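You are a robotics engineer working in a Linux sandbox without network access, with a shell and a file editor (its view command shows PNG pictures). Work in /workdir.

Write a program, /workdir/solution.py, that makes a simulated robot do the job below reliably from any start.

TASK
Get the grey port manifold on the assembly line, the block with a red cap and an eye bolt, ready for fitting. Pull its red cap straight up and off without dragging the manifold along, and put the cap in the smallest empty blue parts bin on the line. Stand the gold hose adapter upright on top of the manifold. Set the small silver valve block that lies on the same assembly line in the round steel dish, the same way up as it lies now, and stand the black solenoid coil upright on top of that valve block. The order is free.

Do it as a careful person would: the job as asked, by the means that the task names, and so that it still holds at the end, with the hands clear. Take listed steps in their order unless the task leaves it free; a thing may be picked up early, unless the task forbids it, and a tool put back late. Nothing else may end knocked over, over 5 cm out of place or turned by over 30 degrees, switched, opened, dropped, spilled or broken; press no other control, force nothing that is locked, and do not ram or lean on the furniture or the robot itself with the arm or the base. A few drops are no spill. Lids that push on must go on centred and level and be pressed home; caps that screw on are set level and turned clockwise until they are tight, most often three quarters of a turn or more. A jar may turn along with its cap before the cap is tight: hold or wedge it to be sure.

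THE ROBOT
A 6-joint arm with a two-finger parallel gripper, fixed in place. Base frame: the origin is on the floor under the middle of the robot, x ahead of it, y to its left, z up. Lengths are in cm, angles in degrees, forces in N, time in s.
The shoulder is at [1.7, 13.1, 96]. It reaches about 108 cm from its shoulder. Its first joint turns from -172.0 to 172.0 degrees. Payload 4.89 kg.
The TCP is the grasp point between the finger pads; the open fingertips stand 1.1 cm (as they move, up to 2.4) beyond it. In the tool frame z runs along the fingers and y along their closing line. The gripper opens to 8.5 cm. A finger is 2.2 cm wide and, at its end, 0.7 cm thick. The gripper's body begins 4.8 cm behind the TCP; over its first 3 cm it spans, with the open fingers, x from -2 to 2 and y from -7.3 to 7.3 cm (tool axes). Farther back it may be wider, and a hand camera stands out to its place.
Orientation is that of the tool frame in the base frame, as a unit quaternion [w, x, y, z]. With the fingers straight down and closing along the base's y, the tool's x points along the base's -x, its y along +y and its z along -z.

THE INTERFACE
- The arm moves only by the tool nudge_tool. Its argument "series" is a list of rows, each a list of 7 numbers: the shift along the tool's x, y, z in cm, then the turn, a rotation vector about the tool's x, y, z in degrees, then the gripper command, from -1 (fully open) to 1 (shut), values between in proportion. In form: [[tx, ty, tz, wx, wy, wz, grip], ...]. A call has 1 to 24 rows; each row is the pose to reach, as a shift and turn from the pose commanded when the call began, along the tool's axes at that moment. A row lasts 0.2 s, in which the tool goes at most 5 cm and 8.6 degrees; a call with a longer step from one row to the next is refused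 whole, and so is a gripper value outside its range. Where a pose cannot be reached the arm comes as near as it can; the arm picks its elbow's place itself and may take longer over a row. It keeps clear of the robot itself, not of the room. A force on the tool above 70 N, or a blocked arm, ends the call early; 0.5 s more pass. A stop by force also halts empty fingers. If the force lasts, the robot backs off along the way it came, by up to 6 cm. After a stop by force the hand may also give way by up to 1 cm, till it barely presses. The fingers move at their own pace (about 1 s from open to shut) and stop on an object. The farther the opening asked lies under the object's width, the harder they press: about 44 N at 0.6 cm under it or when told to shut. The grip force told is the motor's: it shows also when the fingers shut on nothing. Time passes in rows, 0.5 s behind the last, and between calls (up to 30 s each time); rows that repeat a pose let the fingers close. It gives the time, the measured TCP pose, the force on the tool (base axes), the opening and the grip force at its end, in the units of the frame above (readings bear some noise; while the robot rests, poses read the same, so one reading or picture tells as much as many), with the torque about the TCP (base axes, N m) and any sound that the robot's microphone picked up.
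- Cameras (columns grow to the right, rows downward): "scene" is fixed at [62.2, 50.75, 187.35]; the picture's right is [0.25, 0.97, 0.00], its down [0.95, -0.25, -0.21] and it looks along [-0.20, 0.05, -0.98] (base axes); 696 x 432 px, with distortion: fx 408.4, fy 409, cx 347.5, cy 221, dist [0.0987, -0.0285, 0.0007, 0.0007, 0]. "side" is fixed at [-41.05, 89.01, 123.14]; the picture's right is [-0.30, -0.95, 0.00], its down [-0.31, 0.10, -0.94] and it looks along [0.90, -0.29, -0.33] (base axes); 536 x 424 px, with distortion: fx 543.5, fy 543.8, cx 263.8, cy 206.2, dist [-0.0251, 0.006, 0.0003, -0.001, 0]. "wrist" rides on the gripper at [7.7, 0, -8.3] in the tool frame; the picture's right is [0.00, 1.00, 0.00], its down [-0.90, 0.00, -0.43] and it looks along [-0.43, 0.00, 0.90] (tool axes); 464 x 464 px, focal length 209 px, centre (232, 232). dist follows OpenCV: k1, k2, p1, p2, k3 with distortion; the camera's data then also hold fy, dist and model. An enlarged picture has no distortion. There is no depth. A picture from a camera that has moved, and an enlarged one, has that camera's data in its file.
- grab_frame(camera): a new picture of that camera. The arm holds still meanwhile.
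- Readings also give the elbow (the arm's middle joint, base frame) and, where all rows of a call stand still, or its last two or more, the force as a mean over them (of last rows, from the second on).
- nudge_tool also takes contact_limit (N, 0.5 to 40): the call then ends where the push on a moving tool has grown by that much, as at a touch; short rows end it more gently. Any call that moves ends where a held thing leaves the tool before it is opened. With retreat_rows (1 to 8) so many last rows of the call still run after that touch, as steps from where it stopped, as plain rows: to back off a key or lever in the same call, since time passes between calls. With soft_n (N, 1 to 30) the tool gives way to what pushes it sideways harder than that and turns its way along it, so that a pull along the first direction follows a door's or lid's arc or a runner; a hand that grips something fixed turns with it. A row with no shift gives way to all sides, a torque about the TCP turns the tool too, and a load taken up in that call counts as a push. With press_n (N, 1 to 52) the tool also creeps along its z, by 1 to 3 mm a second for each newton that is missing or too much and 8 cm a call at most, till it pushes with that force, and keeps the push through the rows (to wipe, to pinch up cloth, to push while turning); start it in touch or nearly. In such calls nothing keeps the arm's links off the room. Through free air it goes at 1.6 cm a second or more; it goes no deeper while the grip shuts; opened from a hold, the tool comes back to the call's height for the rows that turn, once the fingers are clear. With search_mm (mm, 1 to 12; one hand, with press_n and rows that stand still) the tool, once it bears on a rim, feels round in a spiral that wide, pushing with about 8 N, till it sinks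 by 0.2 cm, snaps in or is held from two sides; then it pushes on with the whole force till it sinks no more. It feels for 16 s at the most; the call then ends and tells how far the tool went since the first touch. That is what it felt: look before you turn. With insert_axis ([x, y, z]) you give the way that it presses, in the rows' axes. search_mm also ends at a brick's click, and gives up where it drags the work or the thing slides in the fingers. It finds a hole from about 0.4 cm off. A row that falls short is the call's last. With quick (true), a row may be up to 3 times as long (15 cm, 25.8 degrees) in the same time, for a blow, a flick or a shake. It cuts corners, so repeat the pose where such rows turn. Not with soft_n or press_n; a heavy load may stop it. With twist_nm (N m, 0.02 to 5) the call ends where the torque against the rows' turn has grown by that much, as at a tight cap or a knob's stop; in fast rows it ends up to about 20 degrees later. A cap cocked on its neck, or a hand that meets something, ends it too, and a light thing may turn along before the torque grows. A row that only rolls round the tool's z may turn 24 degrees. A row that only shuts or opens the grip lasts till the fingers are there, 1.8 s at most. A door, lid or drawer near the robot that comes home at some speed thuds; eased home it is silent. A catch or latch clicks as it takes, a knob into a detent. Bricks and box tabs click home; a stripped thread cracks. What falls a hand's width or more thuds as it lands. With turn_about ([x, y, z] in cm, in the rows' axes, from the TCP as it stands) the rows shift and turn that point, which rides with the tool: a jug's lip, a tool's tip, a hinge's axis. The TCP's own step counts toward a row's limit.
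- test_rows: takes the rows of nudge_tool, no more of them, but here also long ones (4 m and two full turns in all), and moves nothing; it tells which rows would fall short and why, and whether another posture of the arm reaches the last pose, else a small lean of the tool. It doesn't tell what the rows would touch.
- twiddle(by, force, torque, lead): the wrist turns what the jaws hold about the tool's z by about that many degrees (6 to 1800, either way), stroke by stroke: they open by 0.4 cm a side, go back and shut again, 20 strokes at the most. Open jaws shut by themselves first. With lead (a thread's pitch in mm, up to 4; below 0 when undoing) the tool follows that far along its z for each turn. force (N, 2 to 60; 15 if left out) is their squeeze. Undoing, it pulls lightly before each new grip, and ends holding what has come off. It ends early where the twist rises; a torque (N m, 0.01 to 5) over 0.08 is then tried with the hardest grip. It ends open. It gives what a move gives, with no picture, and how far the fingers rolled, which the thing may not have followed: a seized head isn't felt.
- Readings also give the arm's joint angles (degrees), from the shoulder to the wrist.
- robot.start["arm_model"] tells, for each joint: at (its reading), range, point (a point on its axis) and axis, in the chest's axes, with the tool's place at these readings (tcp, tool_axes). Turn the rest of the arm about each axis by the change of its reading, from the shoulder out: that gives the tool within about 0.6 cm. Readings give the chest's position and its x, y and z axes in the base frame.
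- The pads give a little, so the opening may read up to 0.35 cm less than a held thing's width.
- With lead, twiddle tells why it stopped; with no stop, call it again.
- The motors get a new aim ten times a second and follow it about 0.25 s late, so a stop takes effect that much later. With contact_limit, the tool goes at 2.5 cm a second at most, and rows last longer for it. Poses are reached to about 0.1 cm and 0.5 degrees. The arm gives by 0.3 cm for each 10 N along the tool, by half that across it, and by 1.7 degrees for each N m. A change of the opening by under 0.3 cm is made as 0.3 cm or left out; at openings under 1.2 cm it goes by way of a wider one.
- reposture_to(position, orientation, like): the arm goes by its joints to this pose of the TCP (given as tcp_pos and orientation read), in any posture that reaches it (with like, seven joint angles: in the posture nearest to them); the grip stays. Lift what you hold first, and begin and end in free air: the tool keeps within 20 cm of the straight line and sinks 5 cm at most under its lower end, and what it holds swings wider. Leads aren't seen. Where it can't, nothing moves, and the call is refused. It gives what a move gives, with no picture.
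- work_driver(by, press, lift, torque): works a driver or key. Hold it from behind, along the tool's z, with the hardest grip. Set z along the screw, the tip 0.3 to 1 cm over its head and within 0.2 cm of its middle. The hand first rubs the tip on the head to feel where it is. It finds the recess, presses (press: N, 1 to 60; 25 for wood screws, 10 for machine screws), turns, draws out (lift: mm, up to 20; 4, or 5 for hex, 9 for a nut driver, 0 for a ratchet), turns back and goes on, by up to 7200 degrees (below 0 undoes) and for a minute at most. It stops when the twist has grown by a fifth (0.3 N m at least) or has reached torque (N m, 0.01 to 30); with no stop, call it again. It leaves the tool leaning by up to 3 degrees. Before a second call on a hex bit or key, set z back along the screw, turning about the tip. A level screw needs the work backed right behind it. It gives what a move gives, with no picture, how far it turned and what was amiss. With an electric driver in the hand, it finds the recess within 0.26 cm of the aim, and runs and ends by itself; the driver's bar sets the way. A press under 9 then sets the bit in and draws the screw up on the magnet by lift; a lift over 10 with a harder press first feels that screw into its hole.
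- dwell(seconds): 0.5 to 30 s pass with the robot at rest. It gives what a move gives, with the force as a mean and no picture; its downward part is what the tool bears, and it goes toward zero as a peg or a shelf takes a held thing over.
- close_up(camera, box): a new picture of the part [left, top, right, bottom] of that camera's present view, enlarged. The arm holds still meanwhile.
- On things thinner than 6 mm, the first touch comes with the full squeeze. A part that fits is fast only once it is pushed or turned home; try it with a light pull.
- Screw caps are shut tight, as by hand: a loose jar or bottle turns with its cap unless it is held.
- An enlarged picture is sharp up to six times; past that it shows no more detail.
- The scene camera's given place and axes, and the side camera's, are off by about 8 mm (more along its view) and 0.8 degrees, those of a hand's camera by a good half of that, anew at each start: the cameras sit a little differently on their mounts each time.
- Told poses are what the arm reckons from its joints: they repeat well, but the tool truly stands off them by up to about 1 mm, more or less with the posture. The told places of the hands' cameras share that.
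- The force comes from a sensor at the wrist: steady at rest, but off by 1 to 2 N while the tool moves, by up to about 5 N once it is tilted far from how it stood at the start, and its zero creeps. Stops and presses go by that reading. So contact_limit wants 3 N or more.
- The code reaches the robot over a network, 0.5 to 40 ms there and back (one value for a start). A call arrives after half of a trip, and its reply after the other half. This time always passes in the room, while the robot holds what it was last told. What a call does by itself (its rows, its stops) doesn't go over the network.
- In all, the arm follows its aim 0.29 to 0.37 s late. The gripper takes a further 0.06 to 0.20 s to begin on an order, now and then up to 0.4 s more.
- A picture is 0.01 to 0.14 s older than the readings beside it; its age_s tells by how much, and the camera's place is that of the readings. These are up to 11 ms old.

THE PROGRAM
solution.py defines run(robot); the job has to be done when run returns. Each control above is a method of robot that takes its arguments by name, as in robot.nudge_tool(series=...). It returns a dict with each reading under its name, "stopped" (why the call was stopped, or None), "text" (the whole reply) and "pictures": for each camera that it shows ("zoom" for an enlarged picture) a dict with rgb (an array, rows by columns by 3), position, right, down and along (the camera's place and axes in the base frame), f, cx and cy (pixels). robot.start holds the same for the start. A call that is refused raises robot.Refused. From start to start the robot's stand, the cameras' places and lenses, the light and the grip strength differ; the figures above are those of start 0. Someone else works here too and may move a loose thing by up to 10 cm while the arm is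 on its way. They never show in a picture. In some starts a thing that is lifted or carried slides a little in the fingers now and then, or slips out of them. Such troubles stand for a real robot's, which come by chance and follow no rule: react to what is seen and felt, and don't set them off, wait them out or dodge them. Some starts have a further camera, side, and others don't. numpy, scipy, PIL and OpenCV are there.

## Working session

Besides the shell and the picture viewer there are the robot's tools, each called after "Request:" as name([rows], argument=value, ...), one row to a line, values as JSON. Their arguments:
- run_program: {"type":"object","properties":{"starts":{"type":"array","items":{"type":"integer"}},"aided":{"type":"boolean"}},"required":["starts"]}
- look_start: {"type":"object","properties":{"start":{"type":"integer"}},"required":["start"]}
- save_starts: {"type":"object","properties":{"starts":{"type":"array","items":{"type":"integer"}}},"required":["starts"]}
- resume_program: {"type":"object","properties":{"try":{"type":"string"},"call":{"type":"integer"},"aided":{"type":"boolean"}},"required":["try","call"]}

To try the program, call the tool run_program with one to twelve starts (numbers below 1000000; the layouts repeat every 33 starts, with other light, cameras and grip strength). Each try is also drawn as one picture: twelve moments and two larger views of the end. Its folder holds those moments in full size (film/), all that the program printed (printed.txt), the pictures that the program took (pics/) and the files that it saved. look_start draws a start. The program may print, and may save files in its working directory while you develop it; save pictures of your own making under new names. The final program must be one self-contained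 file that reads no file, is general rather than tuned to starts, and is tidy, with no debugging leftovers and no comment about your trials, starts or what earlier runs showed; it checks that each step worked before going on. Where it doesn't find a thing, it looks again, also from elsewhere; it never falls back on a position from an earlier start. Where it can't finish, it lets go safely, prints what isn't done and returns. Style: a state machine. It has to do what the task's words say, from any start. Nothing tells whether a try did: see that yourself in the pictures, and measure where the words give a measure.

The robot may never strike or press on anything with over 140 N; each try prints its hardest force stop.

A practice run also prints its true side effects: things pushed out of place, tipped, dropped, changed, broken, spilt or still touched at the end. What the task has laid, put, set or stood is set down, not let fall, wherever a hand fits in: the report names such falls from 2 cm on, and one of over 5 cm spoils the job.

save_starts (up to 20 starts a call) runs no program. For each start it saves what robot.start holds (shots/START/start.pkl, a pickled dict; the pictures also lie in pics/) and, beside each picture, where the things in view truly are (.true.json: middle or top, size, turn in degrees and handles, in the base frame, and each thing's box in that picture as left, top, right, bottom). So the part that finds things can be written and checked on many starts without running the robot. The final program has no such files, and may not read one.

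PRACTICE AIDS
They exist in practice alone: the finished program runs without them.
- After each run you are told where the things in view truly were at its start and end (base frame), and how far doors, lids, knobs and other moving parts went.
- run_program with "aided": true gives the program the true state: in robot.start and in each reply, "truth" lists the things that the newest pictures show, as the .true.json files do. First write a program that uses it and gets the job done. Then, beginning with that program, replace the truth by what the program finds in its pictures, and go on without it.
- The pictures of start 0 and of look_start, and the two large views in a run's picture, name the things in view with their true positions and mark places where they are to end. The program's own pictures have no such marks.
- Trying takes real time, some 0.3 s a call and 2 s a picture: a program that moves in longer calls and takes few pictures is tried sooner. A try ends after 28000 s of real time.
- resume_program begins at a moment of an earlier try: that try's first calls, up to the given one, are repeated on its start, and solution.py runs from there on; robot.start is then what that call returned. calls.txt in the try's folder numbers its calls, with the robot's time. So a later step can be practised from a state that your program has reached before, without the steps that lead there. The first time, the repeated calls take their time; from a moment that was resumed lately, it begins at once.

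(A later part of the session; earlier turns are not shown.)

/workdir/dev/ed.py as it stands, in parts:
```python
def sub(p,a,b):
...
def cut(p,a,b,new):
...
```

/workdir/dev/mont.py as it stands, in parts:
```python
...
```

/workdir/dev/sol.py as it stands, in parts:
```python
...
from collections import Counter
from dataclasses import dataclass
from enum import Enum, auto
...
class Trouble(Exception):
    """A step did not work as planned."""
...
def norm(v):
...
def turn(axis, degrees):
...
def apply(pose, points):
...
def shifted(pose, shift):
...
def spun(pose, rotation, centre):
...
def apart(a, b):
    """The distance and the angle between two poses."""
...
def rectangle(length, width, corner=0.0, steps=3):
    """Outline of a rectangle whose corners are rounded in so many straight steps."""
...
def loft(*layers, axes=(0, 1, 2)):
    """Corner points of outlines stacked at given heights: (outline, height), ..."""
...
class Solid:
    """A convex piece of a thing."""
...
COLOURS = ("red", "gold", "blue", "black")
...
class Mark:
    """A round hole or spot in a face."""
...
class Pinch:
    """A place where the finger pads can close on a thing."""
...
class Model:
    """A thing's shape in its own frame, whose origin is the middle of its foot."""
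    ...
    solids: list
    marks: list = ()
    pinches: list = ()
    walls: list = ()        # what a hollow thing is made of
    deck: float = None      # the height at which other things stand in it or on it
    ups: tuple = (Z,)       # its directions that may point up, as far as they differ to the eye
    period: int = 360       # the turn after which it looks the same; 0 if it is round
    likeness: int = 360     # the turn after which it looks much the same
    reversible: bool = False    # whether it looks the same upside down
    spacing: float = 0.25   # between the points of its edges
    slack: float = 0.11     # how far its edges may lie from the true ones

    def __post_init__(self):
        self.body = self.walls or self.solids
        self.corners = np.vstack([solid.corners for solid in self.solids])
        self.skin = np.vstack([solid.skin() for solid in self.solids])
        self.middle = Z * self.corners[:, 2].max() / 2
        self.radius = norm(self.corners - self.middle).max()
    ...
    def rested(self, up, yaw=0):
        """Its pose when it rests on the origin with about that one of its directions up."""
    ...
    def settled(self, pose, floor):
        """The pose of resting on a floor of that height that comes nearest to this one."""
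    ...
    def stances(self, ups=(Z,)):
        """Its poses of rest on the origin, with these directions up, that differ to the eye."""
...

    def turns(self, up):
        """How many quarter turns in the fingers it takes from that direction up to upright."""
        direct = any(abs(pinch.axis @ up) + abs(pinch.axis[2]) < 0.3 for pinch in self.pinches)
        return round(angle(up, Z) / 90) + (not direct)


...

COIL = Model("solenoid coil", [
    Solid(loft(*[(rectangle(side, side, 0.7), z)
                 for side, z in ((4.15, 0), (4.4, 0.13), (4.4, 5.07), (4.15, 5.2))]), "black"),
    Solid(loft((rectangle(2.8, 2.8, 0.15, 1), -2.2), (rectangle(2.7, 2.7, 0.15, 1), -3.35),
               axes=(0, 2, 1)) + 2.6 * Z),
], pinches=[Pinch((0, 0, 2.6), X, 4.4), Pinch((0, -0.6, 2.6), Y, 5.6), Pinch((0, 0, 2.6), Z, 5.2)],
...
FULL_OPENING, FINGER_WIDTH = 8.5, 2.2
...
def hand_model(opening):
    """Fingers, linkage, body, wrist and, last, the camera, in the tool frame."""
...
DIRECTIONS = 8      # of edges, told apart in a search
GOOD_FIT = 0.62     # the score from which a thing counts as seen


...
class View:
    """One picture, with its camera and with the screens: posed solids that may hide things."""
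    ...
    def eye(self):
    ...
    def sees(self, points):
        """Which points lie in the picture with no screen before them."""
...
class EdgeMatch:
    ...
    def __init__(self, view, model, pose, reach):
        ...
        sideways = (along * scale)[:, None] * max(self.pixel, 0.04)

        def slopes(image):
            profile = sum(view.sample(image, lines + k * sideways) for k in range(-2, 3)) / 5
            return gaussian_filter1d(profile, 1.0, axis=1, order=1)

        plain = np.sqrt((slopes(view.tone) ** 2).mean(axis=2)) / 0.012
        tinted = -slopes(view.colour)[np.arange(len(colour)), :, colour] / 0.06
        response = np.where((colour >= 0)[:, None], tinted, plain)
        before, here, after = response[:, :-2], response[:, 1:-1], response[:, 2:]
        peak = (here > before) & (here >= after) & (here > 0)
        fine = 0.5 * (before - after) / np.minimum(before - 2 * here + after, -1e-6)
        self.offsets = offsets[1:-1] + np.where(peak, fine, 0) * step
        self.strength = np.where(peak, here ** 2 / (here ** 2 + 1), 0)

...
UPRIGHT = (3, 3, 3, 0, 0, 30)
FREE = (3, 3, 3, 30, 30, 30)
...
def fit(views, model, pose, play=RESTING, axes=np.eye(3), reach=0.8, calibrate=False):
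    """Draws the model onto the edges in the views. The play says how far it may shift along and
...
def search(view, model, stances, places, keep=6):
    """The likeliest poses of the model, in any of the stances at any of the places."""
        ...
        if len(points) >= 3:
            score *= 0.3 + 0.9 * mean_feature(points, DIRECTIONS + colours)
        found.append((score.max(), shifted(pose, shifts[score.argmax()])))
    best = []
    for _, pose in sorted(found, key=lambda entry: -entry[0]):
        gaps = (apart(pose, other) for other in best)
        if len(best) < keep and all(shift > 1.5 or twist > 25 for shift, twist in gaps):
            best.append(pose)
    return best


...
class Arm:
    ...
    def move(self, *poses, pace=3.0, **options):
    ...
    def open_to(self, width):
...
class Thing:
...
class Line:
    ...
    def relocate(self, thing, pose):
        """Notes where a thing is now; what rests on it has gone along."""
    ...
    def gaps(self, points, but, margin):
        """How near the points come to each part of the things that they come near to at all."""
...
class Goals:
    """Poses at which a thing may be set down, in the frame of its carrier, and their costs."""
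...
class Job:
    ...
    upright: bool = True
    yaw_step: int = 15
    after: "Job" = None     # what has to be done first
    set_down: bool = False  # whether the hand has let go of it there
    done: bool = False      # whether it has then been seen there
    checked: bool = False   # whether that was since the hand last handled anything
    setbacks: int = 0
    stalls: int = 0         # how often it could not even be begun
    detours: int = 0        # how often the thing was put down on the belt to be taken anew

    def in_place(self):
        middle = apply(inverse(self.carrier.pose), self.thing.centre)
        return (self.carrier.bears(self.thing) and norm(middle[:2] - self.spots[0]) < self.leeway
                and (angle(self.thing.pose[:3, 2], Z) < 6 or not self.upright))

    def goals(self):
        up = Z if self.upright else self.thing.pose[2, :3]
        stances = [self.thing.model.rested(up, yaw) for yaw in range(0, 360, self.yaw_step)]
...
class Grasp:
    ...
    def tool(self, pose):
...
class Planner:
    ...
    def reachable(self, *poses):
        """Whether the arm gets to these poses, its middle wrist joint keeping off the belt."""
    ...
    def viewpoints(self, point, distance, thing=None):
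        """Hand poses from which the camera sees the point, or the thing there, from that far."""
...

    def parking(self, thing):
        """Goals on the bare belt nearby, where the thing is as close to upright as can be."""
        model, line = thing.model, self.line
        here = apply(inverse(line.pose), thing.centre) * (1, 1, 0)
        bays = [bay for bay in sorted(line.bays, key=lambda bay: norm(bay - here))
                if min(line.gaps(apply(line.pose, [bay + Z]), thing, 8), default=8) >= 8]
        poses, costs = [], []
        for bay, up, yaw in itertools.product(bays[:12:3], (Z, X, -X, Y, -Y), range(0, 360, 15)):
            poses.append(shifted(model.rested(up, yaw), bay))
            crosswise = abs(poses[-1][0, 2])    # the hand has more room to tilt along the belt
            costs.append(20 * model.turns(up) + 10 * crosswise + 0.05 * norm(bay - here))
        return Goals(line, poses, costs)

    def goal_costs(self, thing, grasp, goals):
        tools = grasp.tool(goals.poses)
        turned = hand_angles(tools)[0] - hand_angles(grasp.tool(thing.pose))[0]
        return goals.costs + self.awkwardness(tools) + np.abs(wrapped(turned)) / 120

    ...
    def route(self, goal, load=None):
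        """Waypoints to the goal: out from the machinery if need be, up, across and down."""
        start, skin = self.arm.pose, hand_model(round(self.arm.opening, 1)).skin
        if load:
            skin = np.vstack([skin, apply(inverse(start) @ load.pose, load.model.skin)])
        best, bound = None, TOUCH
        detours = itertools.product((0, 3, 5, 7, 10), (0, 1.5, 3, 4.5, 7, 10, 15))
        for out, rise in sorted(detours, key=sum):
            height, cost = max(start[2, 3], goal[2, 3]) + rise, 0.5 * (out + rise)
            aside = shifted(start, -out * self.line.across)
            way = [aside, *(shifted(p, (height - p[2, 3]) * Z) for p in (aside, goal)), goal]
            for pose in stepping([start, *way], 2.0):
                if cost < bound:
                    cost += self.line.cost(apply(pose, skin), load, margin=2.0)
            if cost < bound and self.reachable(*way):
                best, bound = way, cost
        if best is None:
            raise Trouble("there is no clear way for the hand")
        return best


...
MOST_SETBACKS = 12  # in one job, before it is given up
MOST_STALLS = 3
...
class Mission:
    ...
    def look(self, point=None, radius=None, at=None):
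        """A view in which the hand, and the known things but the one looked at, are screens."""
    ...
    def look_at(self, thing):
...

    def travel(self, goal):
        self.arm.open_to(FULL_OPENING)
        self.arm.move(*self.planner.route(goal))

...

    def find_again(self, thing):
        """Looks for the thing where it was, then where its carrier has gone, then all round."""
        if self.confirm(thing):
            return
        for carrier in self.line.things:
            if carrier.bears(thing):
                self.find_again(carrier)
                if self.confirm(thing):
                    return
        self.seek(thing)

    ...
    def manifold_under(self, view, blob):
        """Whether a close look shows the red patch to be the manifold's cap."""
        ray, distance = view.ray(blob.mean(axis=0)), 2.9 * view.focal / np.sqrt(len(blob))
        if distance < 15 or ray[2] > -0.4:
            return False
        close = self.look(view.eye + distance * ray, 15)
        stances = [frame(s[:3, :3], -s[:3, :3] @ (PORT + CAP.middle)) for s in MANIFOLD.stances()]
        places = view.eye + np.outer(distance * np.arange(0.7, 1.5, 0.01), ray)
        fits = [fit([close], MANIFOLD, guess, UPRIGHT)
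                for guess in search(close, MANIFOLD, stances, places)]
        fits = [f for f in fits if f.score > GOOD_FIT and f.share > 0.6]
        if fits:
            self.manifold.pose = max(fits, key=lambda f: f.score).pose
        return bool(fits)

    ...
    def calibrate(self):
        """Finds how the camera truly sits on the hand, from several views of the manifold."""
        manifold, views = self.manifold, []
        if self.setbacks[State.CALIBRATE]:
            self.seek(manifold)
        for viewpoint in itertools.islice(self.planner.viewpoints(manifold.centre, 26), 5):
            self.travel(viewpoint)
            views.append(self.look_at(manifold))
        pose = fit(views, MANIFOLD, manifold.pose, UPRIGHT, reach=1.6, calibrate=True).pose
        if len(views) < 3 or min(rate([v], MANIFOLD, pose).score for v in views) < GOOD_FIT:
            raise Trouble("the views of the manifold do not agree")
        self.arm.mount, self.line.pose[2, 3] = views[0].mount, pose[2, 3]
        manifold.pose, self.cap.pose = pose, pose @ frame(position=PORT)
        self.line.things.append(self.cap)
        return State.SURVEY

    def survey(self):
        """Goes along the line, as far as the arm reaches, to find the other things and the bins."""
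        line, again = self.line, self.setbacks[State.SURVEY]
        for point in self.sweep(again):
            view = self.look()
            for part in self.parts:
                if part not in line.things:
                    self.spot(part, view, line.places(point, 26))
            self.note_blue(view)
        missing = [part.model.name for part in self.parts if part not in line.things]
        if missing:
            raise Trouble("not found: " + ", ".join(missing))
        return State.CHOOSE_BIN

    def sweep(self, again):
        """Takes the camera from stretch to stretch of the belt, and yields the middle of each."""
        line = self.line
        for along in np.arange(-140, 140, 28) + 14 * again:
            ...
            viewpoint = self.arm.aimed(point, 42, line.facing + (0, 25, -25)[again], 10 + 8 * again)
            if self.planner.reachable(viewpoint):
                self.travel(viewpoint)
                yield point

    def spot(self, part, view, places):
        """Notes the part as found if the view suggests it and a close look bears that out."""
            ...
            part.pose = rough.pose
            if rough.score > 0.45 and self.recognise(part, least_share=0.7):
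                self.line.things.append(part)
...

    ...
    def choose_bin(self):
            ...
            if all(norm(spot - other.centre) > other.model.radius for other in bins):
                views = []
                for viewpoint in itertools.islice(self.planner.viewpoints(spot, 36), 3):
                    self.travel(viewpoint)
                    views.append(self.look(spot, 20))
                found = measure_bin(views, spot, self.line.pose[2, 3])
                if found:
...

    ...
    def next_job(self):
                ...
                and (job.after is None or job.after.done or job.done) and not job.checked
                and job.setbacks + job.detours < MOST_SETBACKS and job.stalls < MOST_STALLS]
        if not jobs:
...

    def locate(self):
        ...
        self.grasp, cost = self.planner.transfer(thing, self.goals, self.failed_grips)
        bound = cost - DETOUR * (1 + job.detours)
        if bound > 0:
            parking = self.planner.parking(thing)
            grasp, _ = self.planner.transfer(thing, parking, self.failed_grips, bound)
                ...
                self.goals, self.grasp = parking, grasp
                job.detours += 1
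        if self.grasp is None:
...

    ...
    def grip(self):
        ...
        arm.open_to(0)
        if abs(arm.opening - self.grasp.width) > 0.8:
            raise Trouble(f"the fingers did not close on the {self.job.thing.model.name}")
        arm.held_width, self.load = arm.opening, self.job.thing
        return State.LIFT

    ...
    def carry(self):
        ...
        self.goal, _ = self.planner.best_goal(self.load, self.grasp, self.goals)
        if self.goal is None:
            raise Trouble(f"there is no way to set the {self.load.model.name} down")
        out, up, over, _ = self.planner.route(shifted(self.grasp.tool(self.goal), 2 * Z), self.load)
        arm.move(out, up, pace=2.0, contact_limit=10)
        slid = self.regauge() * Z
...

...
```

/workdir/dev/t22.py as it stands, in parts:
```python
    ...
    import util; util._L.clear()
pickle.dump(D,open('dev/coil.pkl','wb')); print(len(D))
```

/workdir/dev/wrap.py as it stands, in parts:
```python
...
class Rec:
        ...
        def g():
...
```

View /workdir/dev/a.png

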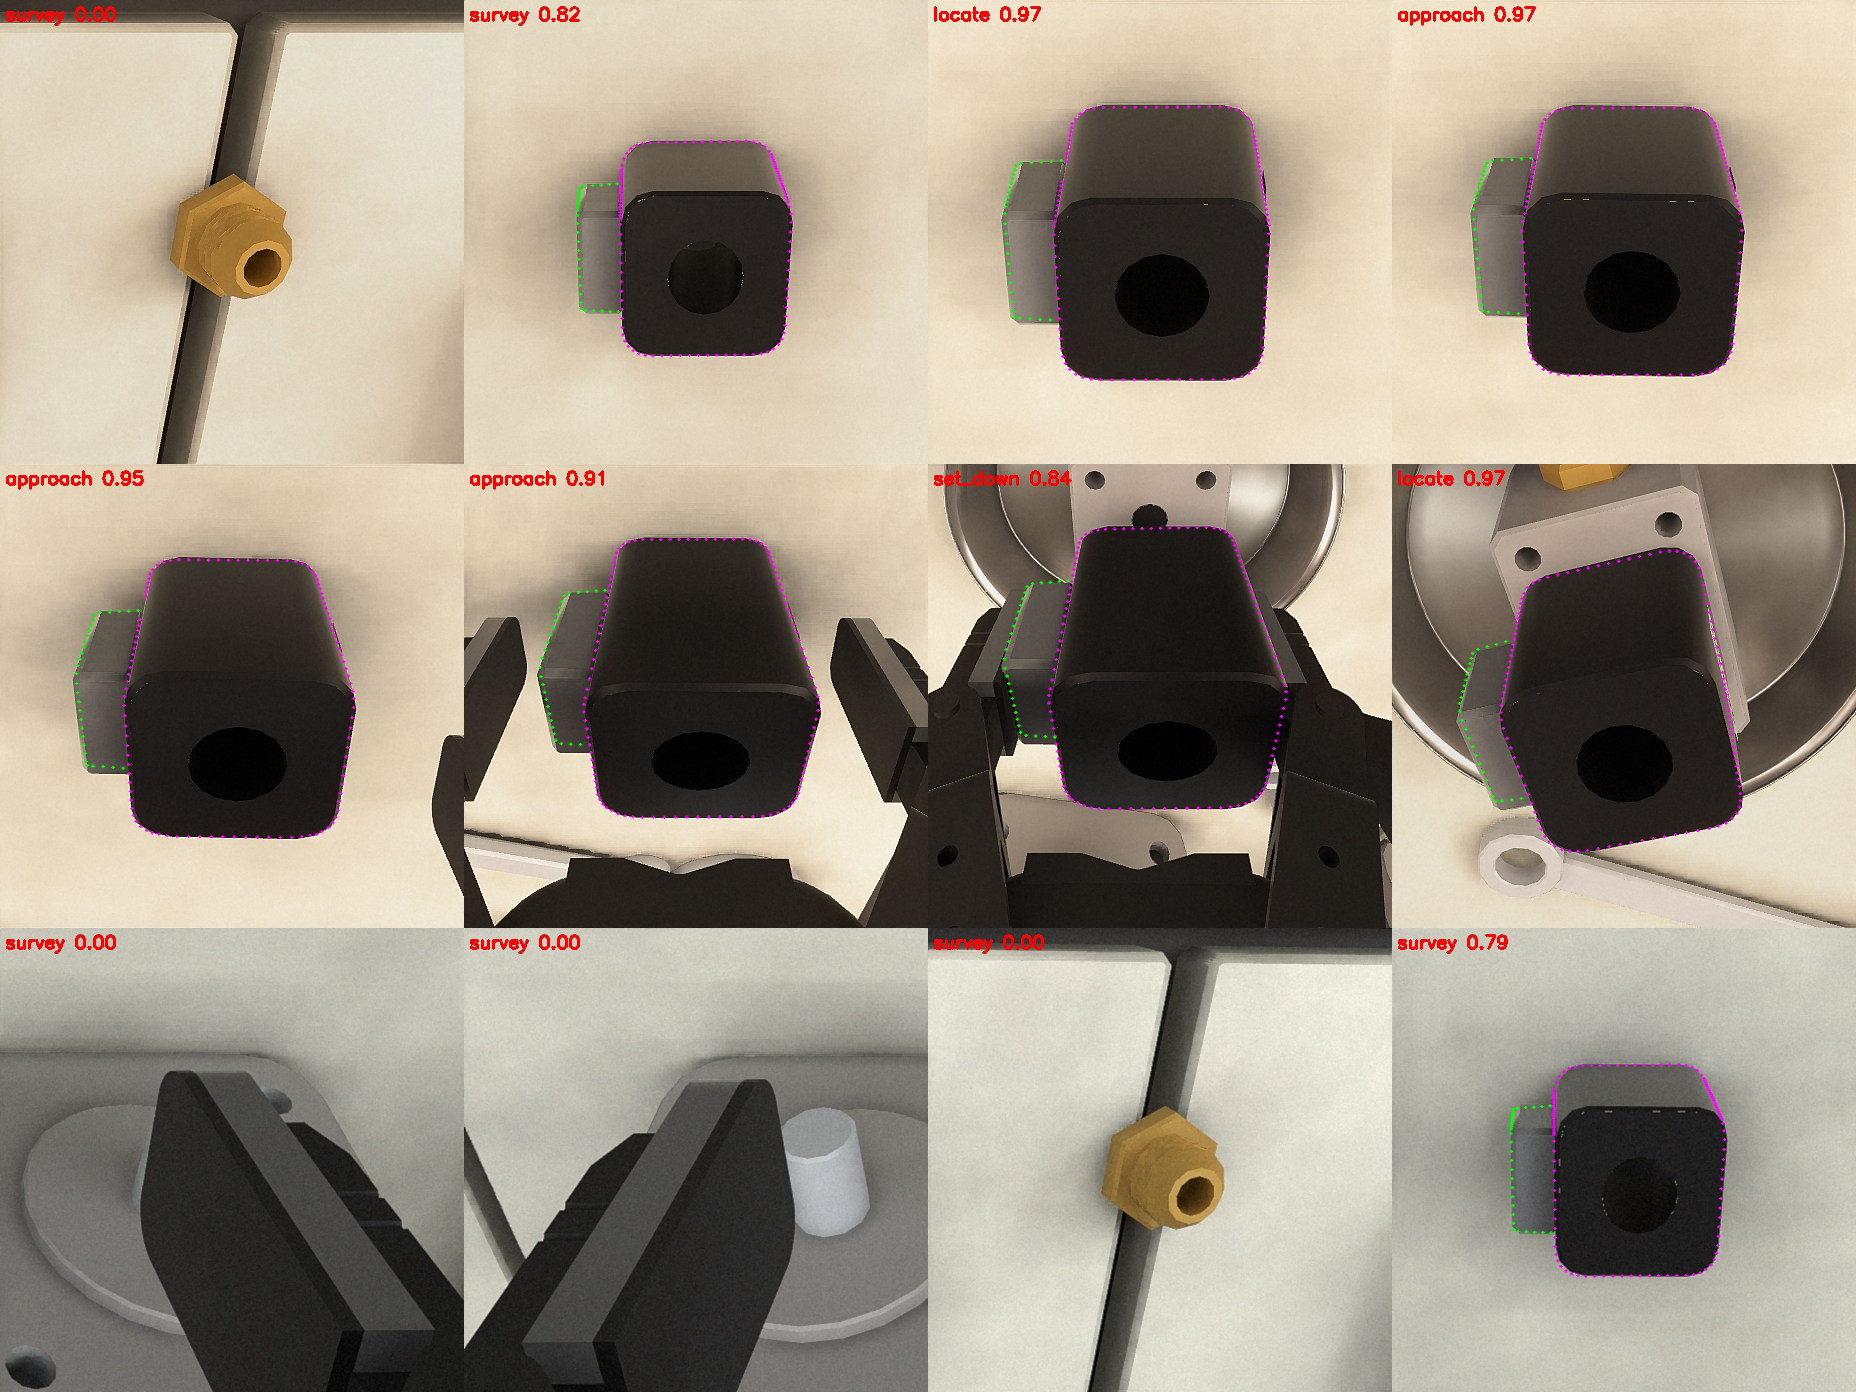

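```bash
cd /workdir; export PYTHONPATH=/workdir/dev:$PYTHONPATH; cat > dev/t24.py <<'E'
from util import *
from sol import *
import collections,inspect
D=pickle.load(open('dev/coil.pkl','rb'))
def coil(zc=2.8,y=-3.38,marks=False,side=4.4,w=2.8):
    return Model("solenoid coil", [
    Solid(loft(*[(rectangle(s, s, 0.7), z) for s, z in ((side-.25, 0), (side, 0.13), (side, 5.07), (side-.25, 5.2))]), "black"),
    Solid(loft((rectangle(w, 2.8, 0.15, 1), -2.2), (rectangle(w-.1, 2.7, 0.15, 1), y),axes=(0, 2, 1)) + zc * Z)],
    [Mark((0,0,0),-Z,.93),Mark((0,0,5.2),Z,.93)] if marks else [])
src=inspect.getsource(S.EdgeMatch); E0=S.EdgeMatch
def patch(expr):
    ns=S.__dict__; exec(src.replace("np.where((colour >= 0)[:, None], tinted, plain)",expr),ns)
V=[]
for d in D:
    v=S.View(d['pic'],d['mount'],[(d['T'],S.hand_model(round(d['w'],1)).solids[:-1])])
    if v.sees(apply(d['pose'],COIL.corners)).mean()>0.6: V.append((d['st']+('z' if d['pic']['f']>300 else 'w'),v,d['pose']))
def go(name,M):
    R=collections.defaultdict(list)
    for st,v,P in V:
        f=fit([v],M,P,UPRIGHT); g=fit([v],M,spun(P,turn(P[:3,1],180),apply(P,M.middle)),UPRIGHT)
        R[st].append((f.score,f.score-g.score,f.pose[2,3]-P[2,3]))
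    print(name,' | '.join(f"{k} {np.min(a,0)[0]:.2f}/{np.mean(a,0)[0]:.2f} d{np.min(a,0)[1]:.2f}/{np.mean(a,0)[1]:.2f} z{np.mean(a,0)[2]:.2f}" for k,a in R.items()))
go('old',COIL); go('plug',coil()); go('marks',coil(marks=True)); go('w3',coil(w=2.9)); go('z2.9',coil(zc=2.9))
patch("np.where((colour >= 0)[:, None] & (colour != 3)[:, None], tinted, plain)")
go('plain',coil()); go('plain marks',coil(marks=True))
patch("np.where((colour >= 0)[:, None], np.maximum(tinted, 0.5*plain*(colour==3)[:,None]), plain)")
go('max',coil())
E
python3 dev/t24.py
```

```text
old surveyw 0.74/0.81 d-0.00/-0.00 z-1.51 | surveyz 0.76/0.82 d-0.00/0.00 z-0.17 | locatez 0.90/0.96 d-0.00/-0.00 z-0.14 | approachz 0.84/0.94 d-0.01/-0.00 z-0.09 | set_downz 0.75/0.83 d-0.00/-0.00 z-0.05 | liftz 0.81/0.86 d-0.00/-0.00 z-0.05
plug surveyw 0.75/0.82 d-0.04/0.04 z-1.34 | surveyz 0.77/0.82 d-0.04/0.01 z-0.23 | locatez 0.93/0.98 d0.02/0.05 z-0.17 | approachz 0.88/0.95 d-0.04/0.03 z-0.12 | set_downz 0.76/0.84 d-0.04/0.02 z-0.06 | liftz 0.81/0.86 d0.01/0.04 z-0.08
marks surveyw 0.73/0.82 d-0.03/0.02 z-1.27 | surveyz 0.80/0.84 d-0.03/0.01 z-0.20 | locatez 0.94/0.98 d0.00/0.04 z-0.16 | approachz 0.89/0.95 d-0.03/0.03 z-0.11 | set_downz 0.81/0.87 d0.00/0.02 z-0.05 | liftz 0.86/0.89 d0.02/0.03 z-0.04
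w3 surveyw 0.78/0.83 d-0.01/0.05 z-1.41 | surveyz 0.76/0.81 d-0.06/-0.01 z-0.27 | locatez 0.93/0.97 d0.02/0.05 z-0.20 | approachz 0.88/0.95 d-0.05/0.03 z-0.13 | set_downz 0.81/0.85 d0.01/0.02 z-0.07 | liftz 0.82/0.87 d0.04/0.05 z-0.07
z2.9 surveyw 0.71/0.79 d-0.05/0.04 z-1.27 | surveyz 0.76/0.82 d-0.04/0.02 z-0.24 | locatez 0.94/0.98 d0.02/0.06 z-0.19 | approachz 0.87/0.94 d-0.03/0.04 z-0.14 | set_downz 0.80/0.84 d0.00/0.03 z-0.07 | liftz 0.81/0.86 d0.04/0.06 z-0.08
plain surveyw 0.88/0.92 d-0.03/0.03 z-0.93 | surveyz 0.93/0.98 d-0.01/0.02 z-0.43 | locatez 0.91/0.99 d-0.02/0.04 z-0.18 | approachz 0.82/0.95 d-0.08/0.03 z-0.39 | set_downz 0.94/0.99 d-0.04/0.01 z-0.05 | liftz 0.87/0.99 d-0.09/0.03 z-0.08
plain marks surveyw 0.86/0.92 d-0.02/0.02 z-0.90 | surveyz 0.94/0.98 d-0.00/0.01 z-0.37 | locatez 0.87/0.99 d-0.07/0.03 z-0.16 | approachz 0.85/0.96 d-0.10/0.03 z-0.31 | set_downz 0.94/0.99 d-0.04/0.01 z-0.04 | liftz 0.97/1.00 d0.01/0.03 z-0.04
max surveyw 0.88/0.92 d-0.02/0.03 z-0.93 | surveyz 0.94/0.96 d0.00/0.02 z-0.34 | locatez 0.97/0.99 d0.02/0.04 z-0.14 | approachz 0.97/0.99 d0.01/0.03 z-0.10 | set_downz 0.98/0.99 d0.00/0.01 z-0.04 | liftz 0.99/1.00 d0.03/0.04 z-0.04
```

```bash
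cd /workdir; export PYTHONPATH=/workdir/dev:$PYTHONPATH; rm -rf src_v3; cp -r src src_v3; cat dev/ed.py; cat > dev/t25.py <<'E'
import re,glob,numpy as np
T=[];F=[];C=[]
for f in sorted(glob.glob('runs/01[6-9]_*/events.txt')+glob.glob('runs/02[0-9]_*/events.txt')):
    st=None;t=[]
    for l in open(f):
        if l.startswith('['): st=l.split()[3]
        m=re.match(r'\s+fit\[(\d+)\] manifold v(\d) s (\S+) sh (\S+) ev (\S+) .* err \[(.*?)\]',l)
        if m:
            e=np.linalg.norm(np.array(m[6].split(),float)); s=float(m[3])
            if st=='find_manifold': (t if e<2.5 else F).append(s)
            if st=='calibrate': C.append(s)
    T.append(max(t))
print(np.sort(T)[:15],np.sort(F)[::-1][:15],np.sort(C)[:10])
E
python3 dev/t25.py
```

```text
def sub(p,a,b):
    p='/workdir/src/'+p; s=open(p).read(); assert s.count(a)>=1,(p,a); open(p,'w').write(s.replace(a,b))
def cut(p,a,b,new):
    p='/workdir/src/'+p; s=open(p).read(); i=s.index(a); j=s.index(b,i) if b else len(s); open(p,'w').write(s[:i]+new+s[j:])
[0.78 0.8  0.82 0.83 0.83 0.84 0.85 0.85 0.86 0.86 0.86 0.86 0.87 0.87
 0.88] [0.59 0.58 0.58 0.58 0.56 0.55 0.55 0.54 0.54 0.53 0.53 0.53 0.53 0.52
 0.52] [0.89 0.9  0.9  0.9  0.9  0.9  0.9  0.91 0.91 0.91]
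```

```bash
cd /workdir; export PYTHONPATH=/workdir/dev:$PYTHONPATH; cat > dev/e1.py <<'E'
from ed import *
# models
sub('b_models.py','''    reversible: bool = False    # whether it looks the same upside down
''','')
sub('b_models.py','''    def turns(self, up):''','''    def lookalikes(self, pose):
        """The poses, this one among them, in which its main piece fills much the same space."""
        size = np.ptp(self.solids[0].corners, axis=0)
        return [pose @ spun(np.eye(4), rotation, self.middle)
                for rotation in Rotation.create_group("O").as_matrix()
                if norm(np.abs(rotation) @ size - size) < 0.3]

    def turns(self, up):''')
cut('b_models.py','''    Solid(loft((rectangle(2.8, 2.8, 0.15, 1), -2.2)''','''BLOCK = ''','''    Solid(loft((rectangle(2.8, 2.8, 0.15, 1), -2.2), (rectangle(2.7, 2.7, 0.15, 1), -3.38),
               axes=(0, 2, 1)) + 2.8 * Z),
], pinches=[Pinch((0, 0, 2.6), X, 4.4), Pinch((0, -0.6, 2.6), Y, 5.6), Pinch((0, 0, 2.6), Z, 5.2)],
    ups=(Z, X, Y, -Y), likeness=90)

''')
# vision
sub('c_vision.py','''GOOD_FIT = 0.62     # the score from which a thing counts as seen
''','''GOOD_FIT = 0.62     # the score from which a thing counts as seen where it is expected
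SURE_FIT = 0.85     # the score from which it counts as seen anywhere
''')
sub('c_vision.py','''        response = np.where((colour >= 0)[:, None], tinted, plain)
''','''        glossy = (colour == COLOURS.index("black"))[:, None]    # it pales at a grazing angle
        response = np.where((colour >= 0)[:, None], np.maximum(tinted, glossy * plain / 2), plain)
''')
# planner
sub('f_plan.py','''        """Waypoints to the goal: out from the machinery if need be, up, across and down."""''',
 '''        """Waypoints to the goal, or None: out from the machinery if need be, up, over and down."""''')
sub('f_plan.py','''        if best is None:
            raise Trouble("there is no clear way for the hand")
        return best''','''        return best''')
# mission
cut('g_mission.py','''    def travel(self, goal):''','''    def find_again(self''','''    def visit(self, poses):
        """Takes the open hand to each of the poses that it has a clear way to, and yields there."""
        self.arm.open_to(FULL_OPENING)
        for pose in poses:
            way = self.planner.route(pose)
            if way:
                self.arm.move(*way)
                yield pose

    def travel(self, goal):
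        if not list(self.visit([goal])):
            raise Trouble("there is no clear way for the hand")

    def tour(self, point, distance, stops, thing=None):
        """Visits up to so many viewpoints at that distance from the point."""
        return itertools.islice(self.visit(self.planner.viewpoints(point, distance, thing)), stops)

    def recognise(self, thing, least_score=GOOD_FIT, least_share=0.4, any_way_round=True):
        """Whether the thing shows from here where it should be; if so, its pose is refined."""
        view = self.look_at(thing)
        fits = [fit([view], thing.model, spun(thing.pose, turn(Z, yaw), thing.centre))
                for yaw in range(0, 360, thing.model.likeness if any_way_round else 360)]
        best = max(fits, key=lambda f: f.evidence + 5 * (f is fits[0]))
        if best.score < least_score or best.share < least_share:
            return False
        self.line.relocate(thing, best.pose)
        return True

    def confirm(self, thing):
        """Goes to see whether the thing is still where it was."""
        return not thing.fallen and any(self.recognise(thing)
                                        for _ in self.tour(thing.centre, 27, 2, thing))

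    def seek(self, thing):
        """Searches ever wider round where the thing was, each time from another viewpoint."""
        model, views, guesses, best = thing.model, [], [], None
        reaches = (14, 14, 14, 22, 30, 45)
        for reach, _ in zip(reaches, self.tour(thing.centre, 32, len(reaches))):
            views = views[-1:] + [self.look(thing.centre, reach + 3, thing)]
            places = self.line.places(thing.centre, reach, thing)
            guesses = guesses[-6:] + search(views[-1], model, model.stances(model.ups), places)
            seen = len(views) == 2 and self.likeliest(views, thing, guesses)
            if seen:
                close = self.look(apply(seen.pose, model.middle), model.radius + 1.5, thing)
                seen = self.likeliest([views[0], close], thing, model.lookalikes(seen.pose))
            if seen and (best is None or seen.score > best.score):
                best = seen
            if best and best.score > SURE_FIT:
                break
        if best is None:
            raise Trouble(f"the {model.name} is not to be found")
        self.line.relocate(thing, best.pose)

    def likeliest(self, views, thing, guesses):
        """The best of the good fits from the guesses on, or None; upright ones are favoured."""
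        fits = [self.pin_down(views, thing, guess) for guess in guesses]
        return max((f for f in fits if f.score > GOOD_FIT and f.share > 0.35),
                   key=lambda f: f.evidence * (1 + 0.03 * f.pose[2, 2]), default=None)

    def pin_down(self, views, thing, guess):
        """The fit from the guess on; the thing rests flat unless it clearly leans on something."""
        model = thing.model
        if not model.pinches:
            return fit(views, model, guess)
        leaning = fit(views, model, guess, FREE)
        floor = self.line.floor(apply(leaning.pose, [model.middle]), thing)[0]
        resting = fit(views, model, model.settled(leaning.pose, floor))
        shift, twist = apart(leaning.pose, resting.pose)
        leans = (shift > 0.7 or twist > 8) and leaning.score > resting.score + 0.08
        sunk = Thing(model, leaning.pose).foot < self.line.pose[2, 3] - 0.7
        return leaning if leans and not sunk else resting

''')
sub('g_mission.py','''        fits = [f for f in fits if f.score > GOOD_FIT and f.share > 0.6]''','''        fits = [f for f in fits if f.score > 0.7 and f.share > 0.6]''')
sub('g_mission.py','''        manifold, views = self.manifold, []
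''','''        manifold = self.manifold
''')
sub('g_mission.py','''        for viewpoint in itertools.islice(self.planner.viewpoints(manifold.centre, 26), 5):
            self.travel(viewpoint)
            views.append(self.look_at(manifold))
''','''        views = [self.look_at(manifold) for _ in self.tour(manifold.centre, 26, 5)]
''')
sub('g_mission.py','''                    self.spot(part, view, line.places(point, 26))''','''                    self.spot(part, view, line.places(point, 26), SURE_FIT - 0.07 * again)''')
sub('g_mission.py','''            if self.planner.reachable(viewpoint):
                self.travel(viewpoint)
                yield point''','''            if self.planner.reachable(viewpoint):
                yield from (point for _ in self.visit([viewpoint]))''')
sub('g_mission.py','def spot(self, part, view, places):','def spot(self, part, view, places, least_score):')
sub('g_mission.py','self.recognise(part, least_share=0.7)','self.recognise(part, least_score, least_share=0.7)')
sub('g_mission.py','''                views = []
                for viewpoint in itertools.islice(self.planner.viewpoints(spot, 36), 3):
                    self.travel(viewpoint)
                    views.append(self.look(spot, 20))
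''','''                views = [self.look(spot, 20) for _ in self.tour(spot, 36, 3)]
''')
sub('g_mission.py','''        if self.goal is None:
            raise Trouble(f"there is no way to set the {self.load.model.name} down")
        out, up, over, _ = self.planner.route(shifted(self.grasp.tool(self.goal), 2 * Z), self.load)
''','''        way = self.goal is not None and self.planner.route(
            shifted(self.grasp.tool(self.goal), 2 * Z), self.load)
        if not way:
            raise Trouble(f"there is no way to set the {self.load.model.name} down")
        out, up, over, _ = way
''')
sub('g_mission.py','''        if abs(arm.opening - self.grasp.width) > 0.8:
''','''        if abs(arm.opening - self.grasp.width) > 0.8:
            self.job.thing.fallen = True
''')
E
python3 dev/e1.py; sed -i 's/\bfallen\b/astray/g' src/*.py; grep -n "astray" src/*.py dev/hook*.py dev/h*.py; grep -n fallen dev/*.py; dev/mk.sh; awk 'length>100' dev/sol.py
```

```text
src/e_scene.py:14:    astray: bool = False        # if so, its pose is only a guess
src/e_scene.py:78:        thing.pose, thing.astray = pose, False
src/g_mission.py:124:        return not thing.astray and any(self.recognise(thing)
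src/g_mission.py:364:            self.job.thing.astray = True
src/g_mission.py:459:            thing.pose, thing.astray = thing.model.settled(thing.pose, floor), True
dev/e1.py:65:        return not thing.fallen and any(self.recognise(thing)
dev/e1.py:141:            self.job.thing.fallen = True
dev/sol.py:734:    fallen: bool = False        # if so, its pose is only a guess
dev/sol.py:798:        thing.pose, thing.fallen = pose, False
dev/sol.py:1189:        if not thing.fallen:
dev/sol.py:1524:            thing.pose, thing.fallen = thing.model.settled(thing.pose, floor), True
1561 dev/sol.py
```

```bash
cd /workdir; export PYTHONPATH=/workdir/dev:$PYTHONPATH; python3 - <<'E'
from ed import *
sub('b_models.py','''                if norm(np.abs(rotation) @ size - size) < 0.3]''','''                if norm(np.abs(rotation) @ size - size) < 0.3
                and (self.pinches or rotation[2, 2] > 0.9)]''')
E
cat dev/hook_lay.py dev/h1.py; grep -v "fit\[\|rate\[\|next_job\| stop: " runs/020_start0/events.txt | awk '/valve block/ || /!!/' | cut -c1-130 | sed -n 1,70p
```

```text
# ======== development: tumble things at a free spot
_carry = Mission.carry
def carry(self):
    import zlib
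    if 'rng' not in CUR:
        CUR['rng'] = np.random.default_rng(zlib.crc32(str(self.arm.robot.start['tcp_pos']).encode()) + SEED); CUR['dropped'] = set()
    rng, name, arm = CUR['rng'], self.load.model.name, self.arm
    if name in CUR['dropped'] or name not in DROP: return _carry(self)
    CUR['dropped'].add(name)
    self.follow_load(); thing = self.load
    P = self.planner.parking(thing).poses[::120]; bay = P[rng.integers(len(P))]; bay = apply(bay, (0, 0, 0))
    y, t, r = hand_angles(arm.pose)
    up = 7.5 if name == 'valve block' else 5.5 if name == 'solenoid coil' else 4.5
    for _ in range(50):
        yaw = self.line.facing + rng.uniform(-100, 100)
        dt = -rng.uniform(55, 70) if name == 'valve block' else rng.choice([-1, 1]) * rng.uniform(40, 48)
        flat = frame(hand_rotation(yaw, t), bay + up * Z); goal = frame(hand_rotation(yaw, t + dt), bay + up * Z)
        if self.planner.hand_cost(goal, 8.5, thing) + self.planner.hand_cost(flat, 8.5, thing) < 3 and self.planner.accessible(goal): break
    arm.move(*self.planner.route(goal, thing), pace=2.0)
    arm.open_to(FULL_OPENING); arm.move(backed(arm.pose, 6)); arm.move(shifted(flat, 7 * Z)); arm.open_to(0)
    ev(f'  dropped {name} at {bay} yaw {yaw:.0f} dt {dt:.0f}')
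    raise Trouble('dropped on purpose')
Mission.carry = carry
SEED=1; DROP=('red cap','hose adapter','valve block')
  !! Trouble('dropped on purpose')
  !! Trouble('it slipped out of the fingers')
  !! Trouble('it slipped out of the fingers')
  !! Trouble('dropped on purpose')
[345] t=402.4 cpu=97 locate valve block tcp [ 30.96  59.27 100.93] ang [45. 10. -0.] w 8.53 F [-0.6  0.  -1.4]
[355] t=409.3 cpu=98 approach valve block tcp [69.74 39.48 97.68] ang [45. 10.  0.] w 8.53 F [-1.1 -0.2 -1.5]
[363] t=419.5 cpu=98 grip valve block tcp [74.48 44.16 82.44] ang [65. 45. -0.] w 7.84 F [-2.7 -1.6 -0.4]
[364] t=421.8 cpu=98 lift valve block tcp [74.44 44.15 82.45] ang [65. 45. -0.] w 5.0 F [-3.6 -3.1 -1.1]
[366] t=424.0 cpu=99 carry valve block tcp [74.52 44.17 84.07] ang [65. 45. -0.] w 5.0 F [ -2.6  -0.9 -12. ]
  dropped valve block at [20.39 75.85 78.  ] yaw 53 dt -60
  !! Trouble('dropped on purpose')
[378] t=443.0 cpu=99 recover valve block tcp [20.38 75.9  92.51] ang [53. 45. -0.] w 0.0 F [-2.4 -0.9 -1.4]
[381] t=450.3 cpu=99 locate valve block tcp [16.14 70.14 99.48] ang [53. 45. -0.] w 0.0 F [-2.3 -0.9 -1.4]
[397] t=469.2 cpu=106 approach valve block tcp [ 21.32  72.69 102.63] ang [100.   5.   0.] w 8.48 F [-0.6 -0.1 -0.9]
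[406] t=488.1 cpu=106 grip valve block tcp [20.13 76.38 83.13] ang [-40.   5.   0.] w 7.8 F [-0.1  0.2 -1.3]
[407] t=490.6 cpu=106 lift valve block tcp [20.14 76.39 83.16] ang [-40.   5.   0.] w 5.0 F [-1.1 -1.   1.4]
[409] t=492.7 cpu=107 carry valve block tcp [20.15 76.38 84.76] ang [-40.   5.   0.] w 5.0 F [ -0.4   0.5 -12.1]
[416] t=499.8 cpu=107 set_down valve block tcp [20.31 75.79 85.08] ang [45.  5.  0.] w 5.0 F [ -1.   -0.1 -11.9]
[419] t=502.8 cpu=107 release valve block tcp [20.38 75.81 83.17] ang [45.  5.  0.] w 5.0 F [-0.7  0.5 -9.1]
[421] t=506.8 cpu=107 locate valve block tcp [19.68 75.2  93.13] ang [45.  5.  0.] w 6.85 F [-0.6  0.  -1.3]
[496] t=520.9 cpu=112 approach valve block tcp [18.22 73.59 98.72] ang [45. 10. -0.] w 8.53 F [-1.  -0.4 -1.4]
[504] t=535.2 cpu=112 grip valve block tcp [20.35 75.93 83.11] ang [45.  5.  0.] w 7.84 F [-1.1  0.2 -0.9]
[505] t=537.5 cpu=112 lift valve block tcp [20.38 75.88 83.1 ] ang [46.  5. -0.] w 5.0 F [-2.8 -2.7  0.2]
[507] t=539.7 cpu=112 carry valve block tcp [20.41 75.94 84.78] ang [45.  5.  0.] w 5.0 F [ -0.9   0.  -12.5]
[513] t=543.0 cpu=113 set_down valve block tcp [20.41 75.81 85.12] ang [45.  5. -0.] w 5.0 F [ -0.9   0.3 -12.3]
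[516] t=546.2 cpu=113 release valve block tcp [20.31 75.8  83.12] ang [45.  5. -0.] w 5.0 F [-1.1 -0.9 -9.4]
[518] t=550.2 cpu=113 locate valve block tcp [19.75 75.12 93.14] ang [45.  5. -0.] w 6.85 F [-1.1 -0.1 -1.5]
[593] t=564.2 cpu=117 approach valve block tcp [18.17 73.64 98.73] ang [45. 10.  0.] w 8.53 F [-1.  -0.6 -2.1]
[601] t=578.5 cpu=118 grip valve block tcp [20.28 75.86 83.11] ang [45.  5. -0.] w 7.84 F [-0.5 -0.4 -1. ]
[602] t=580.9 cpu=118 lift valve block tcp [20.29 75.82 83.11] ang [45.  5. -0.] w 5.0 F [-1.  -2.6 -0.6]
[604] t=583.0 cpu=118 carry valve block tcp [20.34 75.84 84.8 ] ang [45.  5. -0.] w 5.0 F [ -0.7  -0.2 -12.5]
[610] t=586.4 cpu=118 set_down valve block tcp [20.36 75.78 85.08] ang [45.  5. -0.] w 5.0 F [ -0.9   0.  -12.7]
[613] t=589.4 cpu=118 release valve block tcp [20.35 75.87 83.12] ang [45.  5. -0.] w 5.0 F [-0.9 -0.5 -8.4]
[617] t=595.3 cpu=118 locate valve block tcp [19.64 75.2  93.08] ang [45.  5. -0.] w 6.85 F [-0.4 -0.5 -1.4]
[692] t=609.3 cpu=123 approach valve block tcp [18.12 73.6  98.7 ] ang [45. 10. -0.] w 8.53 F [-1.  -0.6 -1.5]
[700] t=623.8 cpu=123 grip valve block tcp [20.28 75.81 83.06] ang [45.  5.  0.] w 7.84 F [-0.7 -0.2 -1.2]
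[701] t=626.3 cpu=123 lift valve block tcp [20.26 75.81 83.06] ang [45.  5. -0.] w 5.0 F [ 0.3 -2.5 -0.2]
[703] t=628.4 cpu=124 carry valve block tcp [20.28 75.86 84.75] ang [45.  5. -0.] w 5.0 F [ -0.4  -0.3 -13.1]
[709] t=631.8 cpu=124 set_down valve block tcp [20.25 75.63 85.15] ang [45.  6.  0.] w 5.0 F [ -1.2  -0.2 -12.7]
[712] t=634.9 cpu=124 release valve block tcp [20.18 75.55 83.29] ang [45.  6. -0.] w 5.0 F [-2.   0.5 -7.3]
[715] t=641.1 cpu=124 locate valve block tcp [19.39 74.86 93.25] ang [45.  6. -0.] w 6.85 F [-0.5  0.  -2. ]
[799] t=655.1 cpu=129 approach valve block tcp [18.28 73.56 98.74] ang [45. 10.  0.] w 8.53 F [-0.4 -0.4 -2.4]
[807] t=670.4 cpu=129 grip valve block tcp [20.32 75.72 83.15] ang [45.  5. -0.] w 7.84 F [-0.3 -0.2 -1. ]
[808] t=672.9 cpu=129 lift valve block tcp [20.29 75.71 83.15] ang [45.  5. -0.] w 5.0 F [-1.5 -4.   1.1]
[810] t=675.0 cpu=130 carry valve block tcp [20.3  75.74 84.8 ] ang [45.  5. -0.] w 5.0 F [ -0.7  -0.5 -12.5]
[816] t=678.5 cpu=130 set_down valve block tcp [20.33 75.86 85.27] ang [45.  5. -0.] w 5.0 F [ -0.4  -1.  -12.6]
[819] t=681.6 cpu=130 release valve block tcp [20.39 75.78 83.18] ang [45.  6. -0.] w 5.0 F [-0.9 -0.7 -8.3]
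[821] t=685.7 cpu=130 locate valve block tcp [19.63 74.97 93.1 ] ang [45.  7.  0.] w 6.85 F [-0.9 -0.8 -1.8]
[905] t=699.8 cpu=135 approach valve block tcp [18.24 73.6  98.75] ang [45. 10.  0.] w 8.53 F [-0.9 -0.7 -2. ]
[913] t=714.7 cpu=135 grip valve block tcp [20.39 75.84 83.15] ang [45.  5. -0.] w 7.84 F [-0.5 -0.6 -1.9]
[914] t=717.0 cpu=135 lift valve block tcp [20.39 75.81 83.12] ang [45.  5. -0.] w 5.0 F [-0.7 -4.1 -0.2]
[916] t=719.1 cpu=136 carry valve block tcp [20.42 75.85 84.78] ang [45.  5. -0.] w 5.0 F [  0.1   0.1 -13.1]
[922] t=722.6 cpu=136 set_down valve block tcp [20.27 75.78 85.11] ang [45.  5. -0.] w 5.0 F [ -0.7  -0.3 -12.9]
[925] t=725.8 cpu=136 release valve block tcp [20.33 75.84 83.12] ang [45.  5. -0.] w 5.0 F [-0.9 -0.9 -9.9]
[927] t=729.8 cpu=136 locate valve block tcp [19.76 75.13 93.09] ang [45.  5.  0.] w 6.85 F [-0.4  0.  -2.7]
[1002] t=743.8 cpu=141 approach valve block tcp [18.2  73.67 98.75] ang [45. 10. -0.] w 8.53 F [-0.5 -0.2 -2.4]
[1010] t=758.3 cpu=141 grip valve block tcp [20.32 75.91 83.07] ang [45.  5. -0.] w 7.84 F [-0.8  0.  -1.6]
[1011] t=760.9 cpu=141 lift valve block tcp [20.34 75.89 83.07] ang [45.  5. -0.] w 5.0 F [-1.   2.4 -1.9]
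[1013] t=763.0 cpu=141 carry valve block tcp [20.38 75.89 84.7 ] ang [45.  5. -0.] w 5.0 F [ -0.7   0.1 -13.1]
[1019] t=766.4 cpu=142 set_down valve block tcp [20.38 75.8  85.1 ] ang [45.  5.  0.] w 5.0 F [ -0.4   0.1 -12.8]
[1022] t=769.4 cpu=142 release valve block tcp [20.36 75.86 83.07] ang [45.  5. -0.] w 5.0 F [-0.6  0.9 -8.7]
[1024] t=773.5 cpu=142 locate valve block tcp [19.69 75.2  93.11] ang [45.  5. -0.] w 6.85 F [-0.3 -0.2 -1.8]
[1099] t=787.4 cpu=146 approach valve block tcp [18.22 73.61 98.75] ang [45. 10.  0.] w 8.53 F [-1.2 -0.3 -1.8]
[1107] t=801.4 cpu=146 grip valve block tcp [20.28 75.9  83.05] ang [46.  5.  0.] w 7.84 F [-0.7  0.1 -1. ]
[1108] t=803.9 cpu=146 lift valve block tcp [20.32 75.86 83.06] ang [46.  5.  0.] w 5.0 F [-0.8 -3.8 -0.1]
[1110] t=806.0 cpu=147 carry valve block tcp [20.28 75.94 84.76] ang [46.  5.  0.] w 5.0 F [ -0.5   0.2 -12.6]
[1116] t=809.4 cpu=147 set_down valve block tcp [20.4  75.83 85.17] ang [45.  5. -0.] w 5.0 F [ -0.6   0.3 -12.2]
[1119] t=812.5 cpu=147 release valve block tcp [20.4  75.71 83.13] ang [45.  7.  0.] w 5.0 F [-0.3 -0.6 -9.5]
[1121] t=816.5 cpu=147 locate valve block tcp [19.58 74.82 93.08] ang [45.  7.  0.] w 6.85 F [-0.8 -0.2 -2.2]
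[1198] t=829.6 cpu=151 approach valve block tcp [18.19 73.57 98.8 ] ang [45. 10. -0.] w 8.53 F [-0.4 -0.5 -1.7]
```

```bash
cd /workdir; export PYTHONPATH=/workdir/dev:$PYTHONPATH; python3 - <<'E'
from ed import *
sub('a_head.py','from dataclasses import dataclass','from dataclasses import dataclass, field')
sub('f_plan.py','''    detours: int = 0        # how often the thing was put down on the belt to be taken anew
''','''    detours: list = field(default_factory=list)     # where the thing lay that was only re-laid
''')
cut('f_plan.py','''    def parking(self, thing):''','''    def goal_costs''','''    def parking(self, thing, shunned=()):
        """Goals on roomy, bare belt nearby, where the thing is as close to upright as can be."""
        model, line, bays = thing.model, self.line, []
        for bay in line.bays:
            spot = apply(line.pose, bay + Z)
            room = min([18, *line.gaps(spot[None], thing, 18)])
            if room >= 8 and all(norm(spot - place) > 7 for place in shunned):
                bays.append((0.05 * norm(spot - thing.centre) - 0.3 * (room - 18), bay))
        bays = sorted(bays, key=lambda entry: entry[0])[:12:3]
        poses, costs = [], []
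        for (cost, bay), up, yaw in itertools.product(bays, (Z, X, -X, Y, -Y), range(0, 360, 15)):
            poses.append(shifted(model.rested(up, yaw), bay))
            crosswise = abs(poses[-1][0, 2])    # the hand has more room to tilt along the belt
            costs.append(cost + 20 * model.turns(up) + 10 * crosswise)
        return Goals(line, poses, costs)

''')
sub('g_mission.py','job.setbacks + job.detours < MOST_SETBACKS and job.stalls < MOST_STALLS]','job.setbacks + len(job.detours) < MOST_SETBACKS and job.stalls < MOST_STALLS]')
sub('g_mission.py','DETOUR * (1 + job.detours)','DETOUR * (1 + len(job.detours))')
sub('g_mission.py','parking = self.planner.parking(thing)','parking = self.planner.parking(thing, [thing.centre, *job.detours])')
sub('g_mission.py','job.detours += 1','job.detours.append(thing.centre)')
E
echo "SEED=1; DROP=('solenoid coil','valve block')" > dev/h1.py; cat dev/hook_lay.py dev/h1.py > dev/h.py; dev/mk.sh dev/h.py; awk 'length>100' dev/sol.py; cat dev/ev.py
```

```text
1565 dev/sol.py
# ev.py run-prefix : compact summary of the runs
import sys,glob,re
for d in sorted(glob.glob(f'/workdir/runs/{sys.argv[1]}_start*'),key=lambda d:int(d.split('start')[1])):
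    L=open(d+'/events.txt').read().split('\n'); o=[]; state=''; mins={}
    for l in L:
        m=re.match(r'\[(\d+)\] t=\S+ cpu=\d+ (\w+)',l)
        if m: state=m[2]
        if l.startswith(('  line','  bin')): o.append(re.sub(r' spots.*','',re.sub(r'\s+',' ',l))[:60])
        if l.startswith('  !!') or 'Traceback' in l: o.append('\n    '+state+l[:110])
        if 'stop:' in l and 'as much as' not in l: o.append('\n    '+state+l[:150])
        if l.startswith('end'): o.append(l)
        m=re.match(r'\s+fit\[(\d+)\] (.*) v1 s (\S+) sh (\S+)',l)
        if m and state in('locate','approach'):
            k=m[2].split()[-1]; mins[k]=min(mins.get(k,(9,0)),(float(m[3]),int(m[1])))
    print(d.split('/')[-1],'|'.join(o)); print('     min',' '.join(f'{k}:{v[0]}@{v[1]}' for k,v in mins.items()))
```

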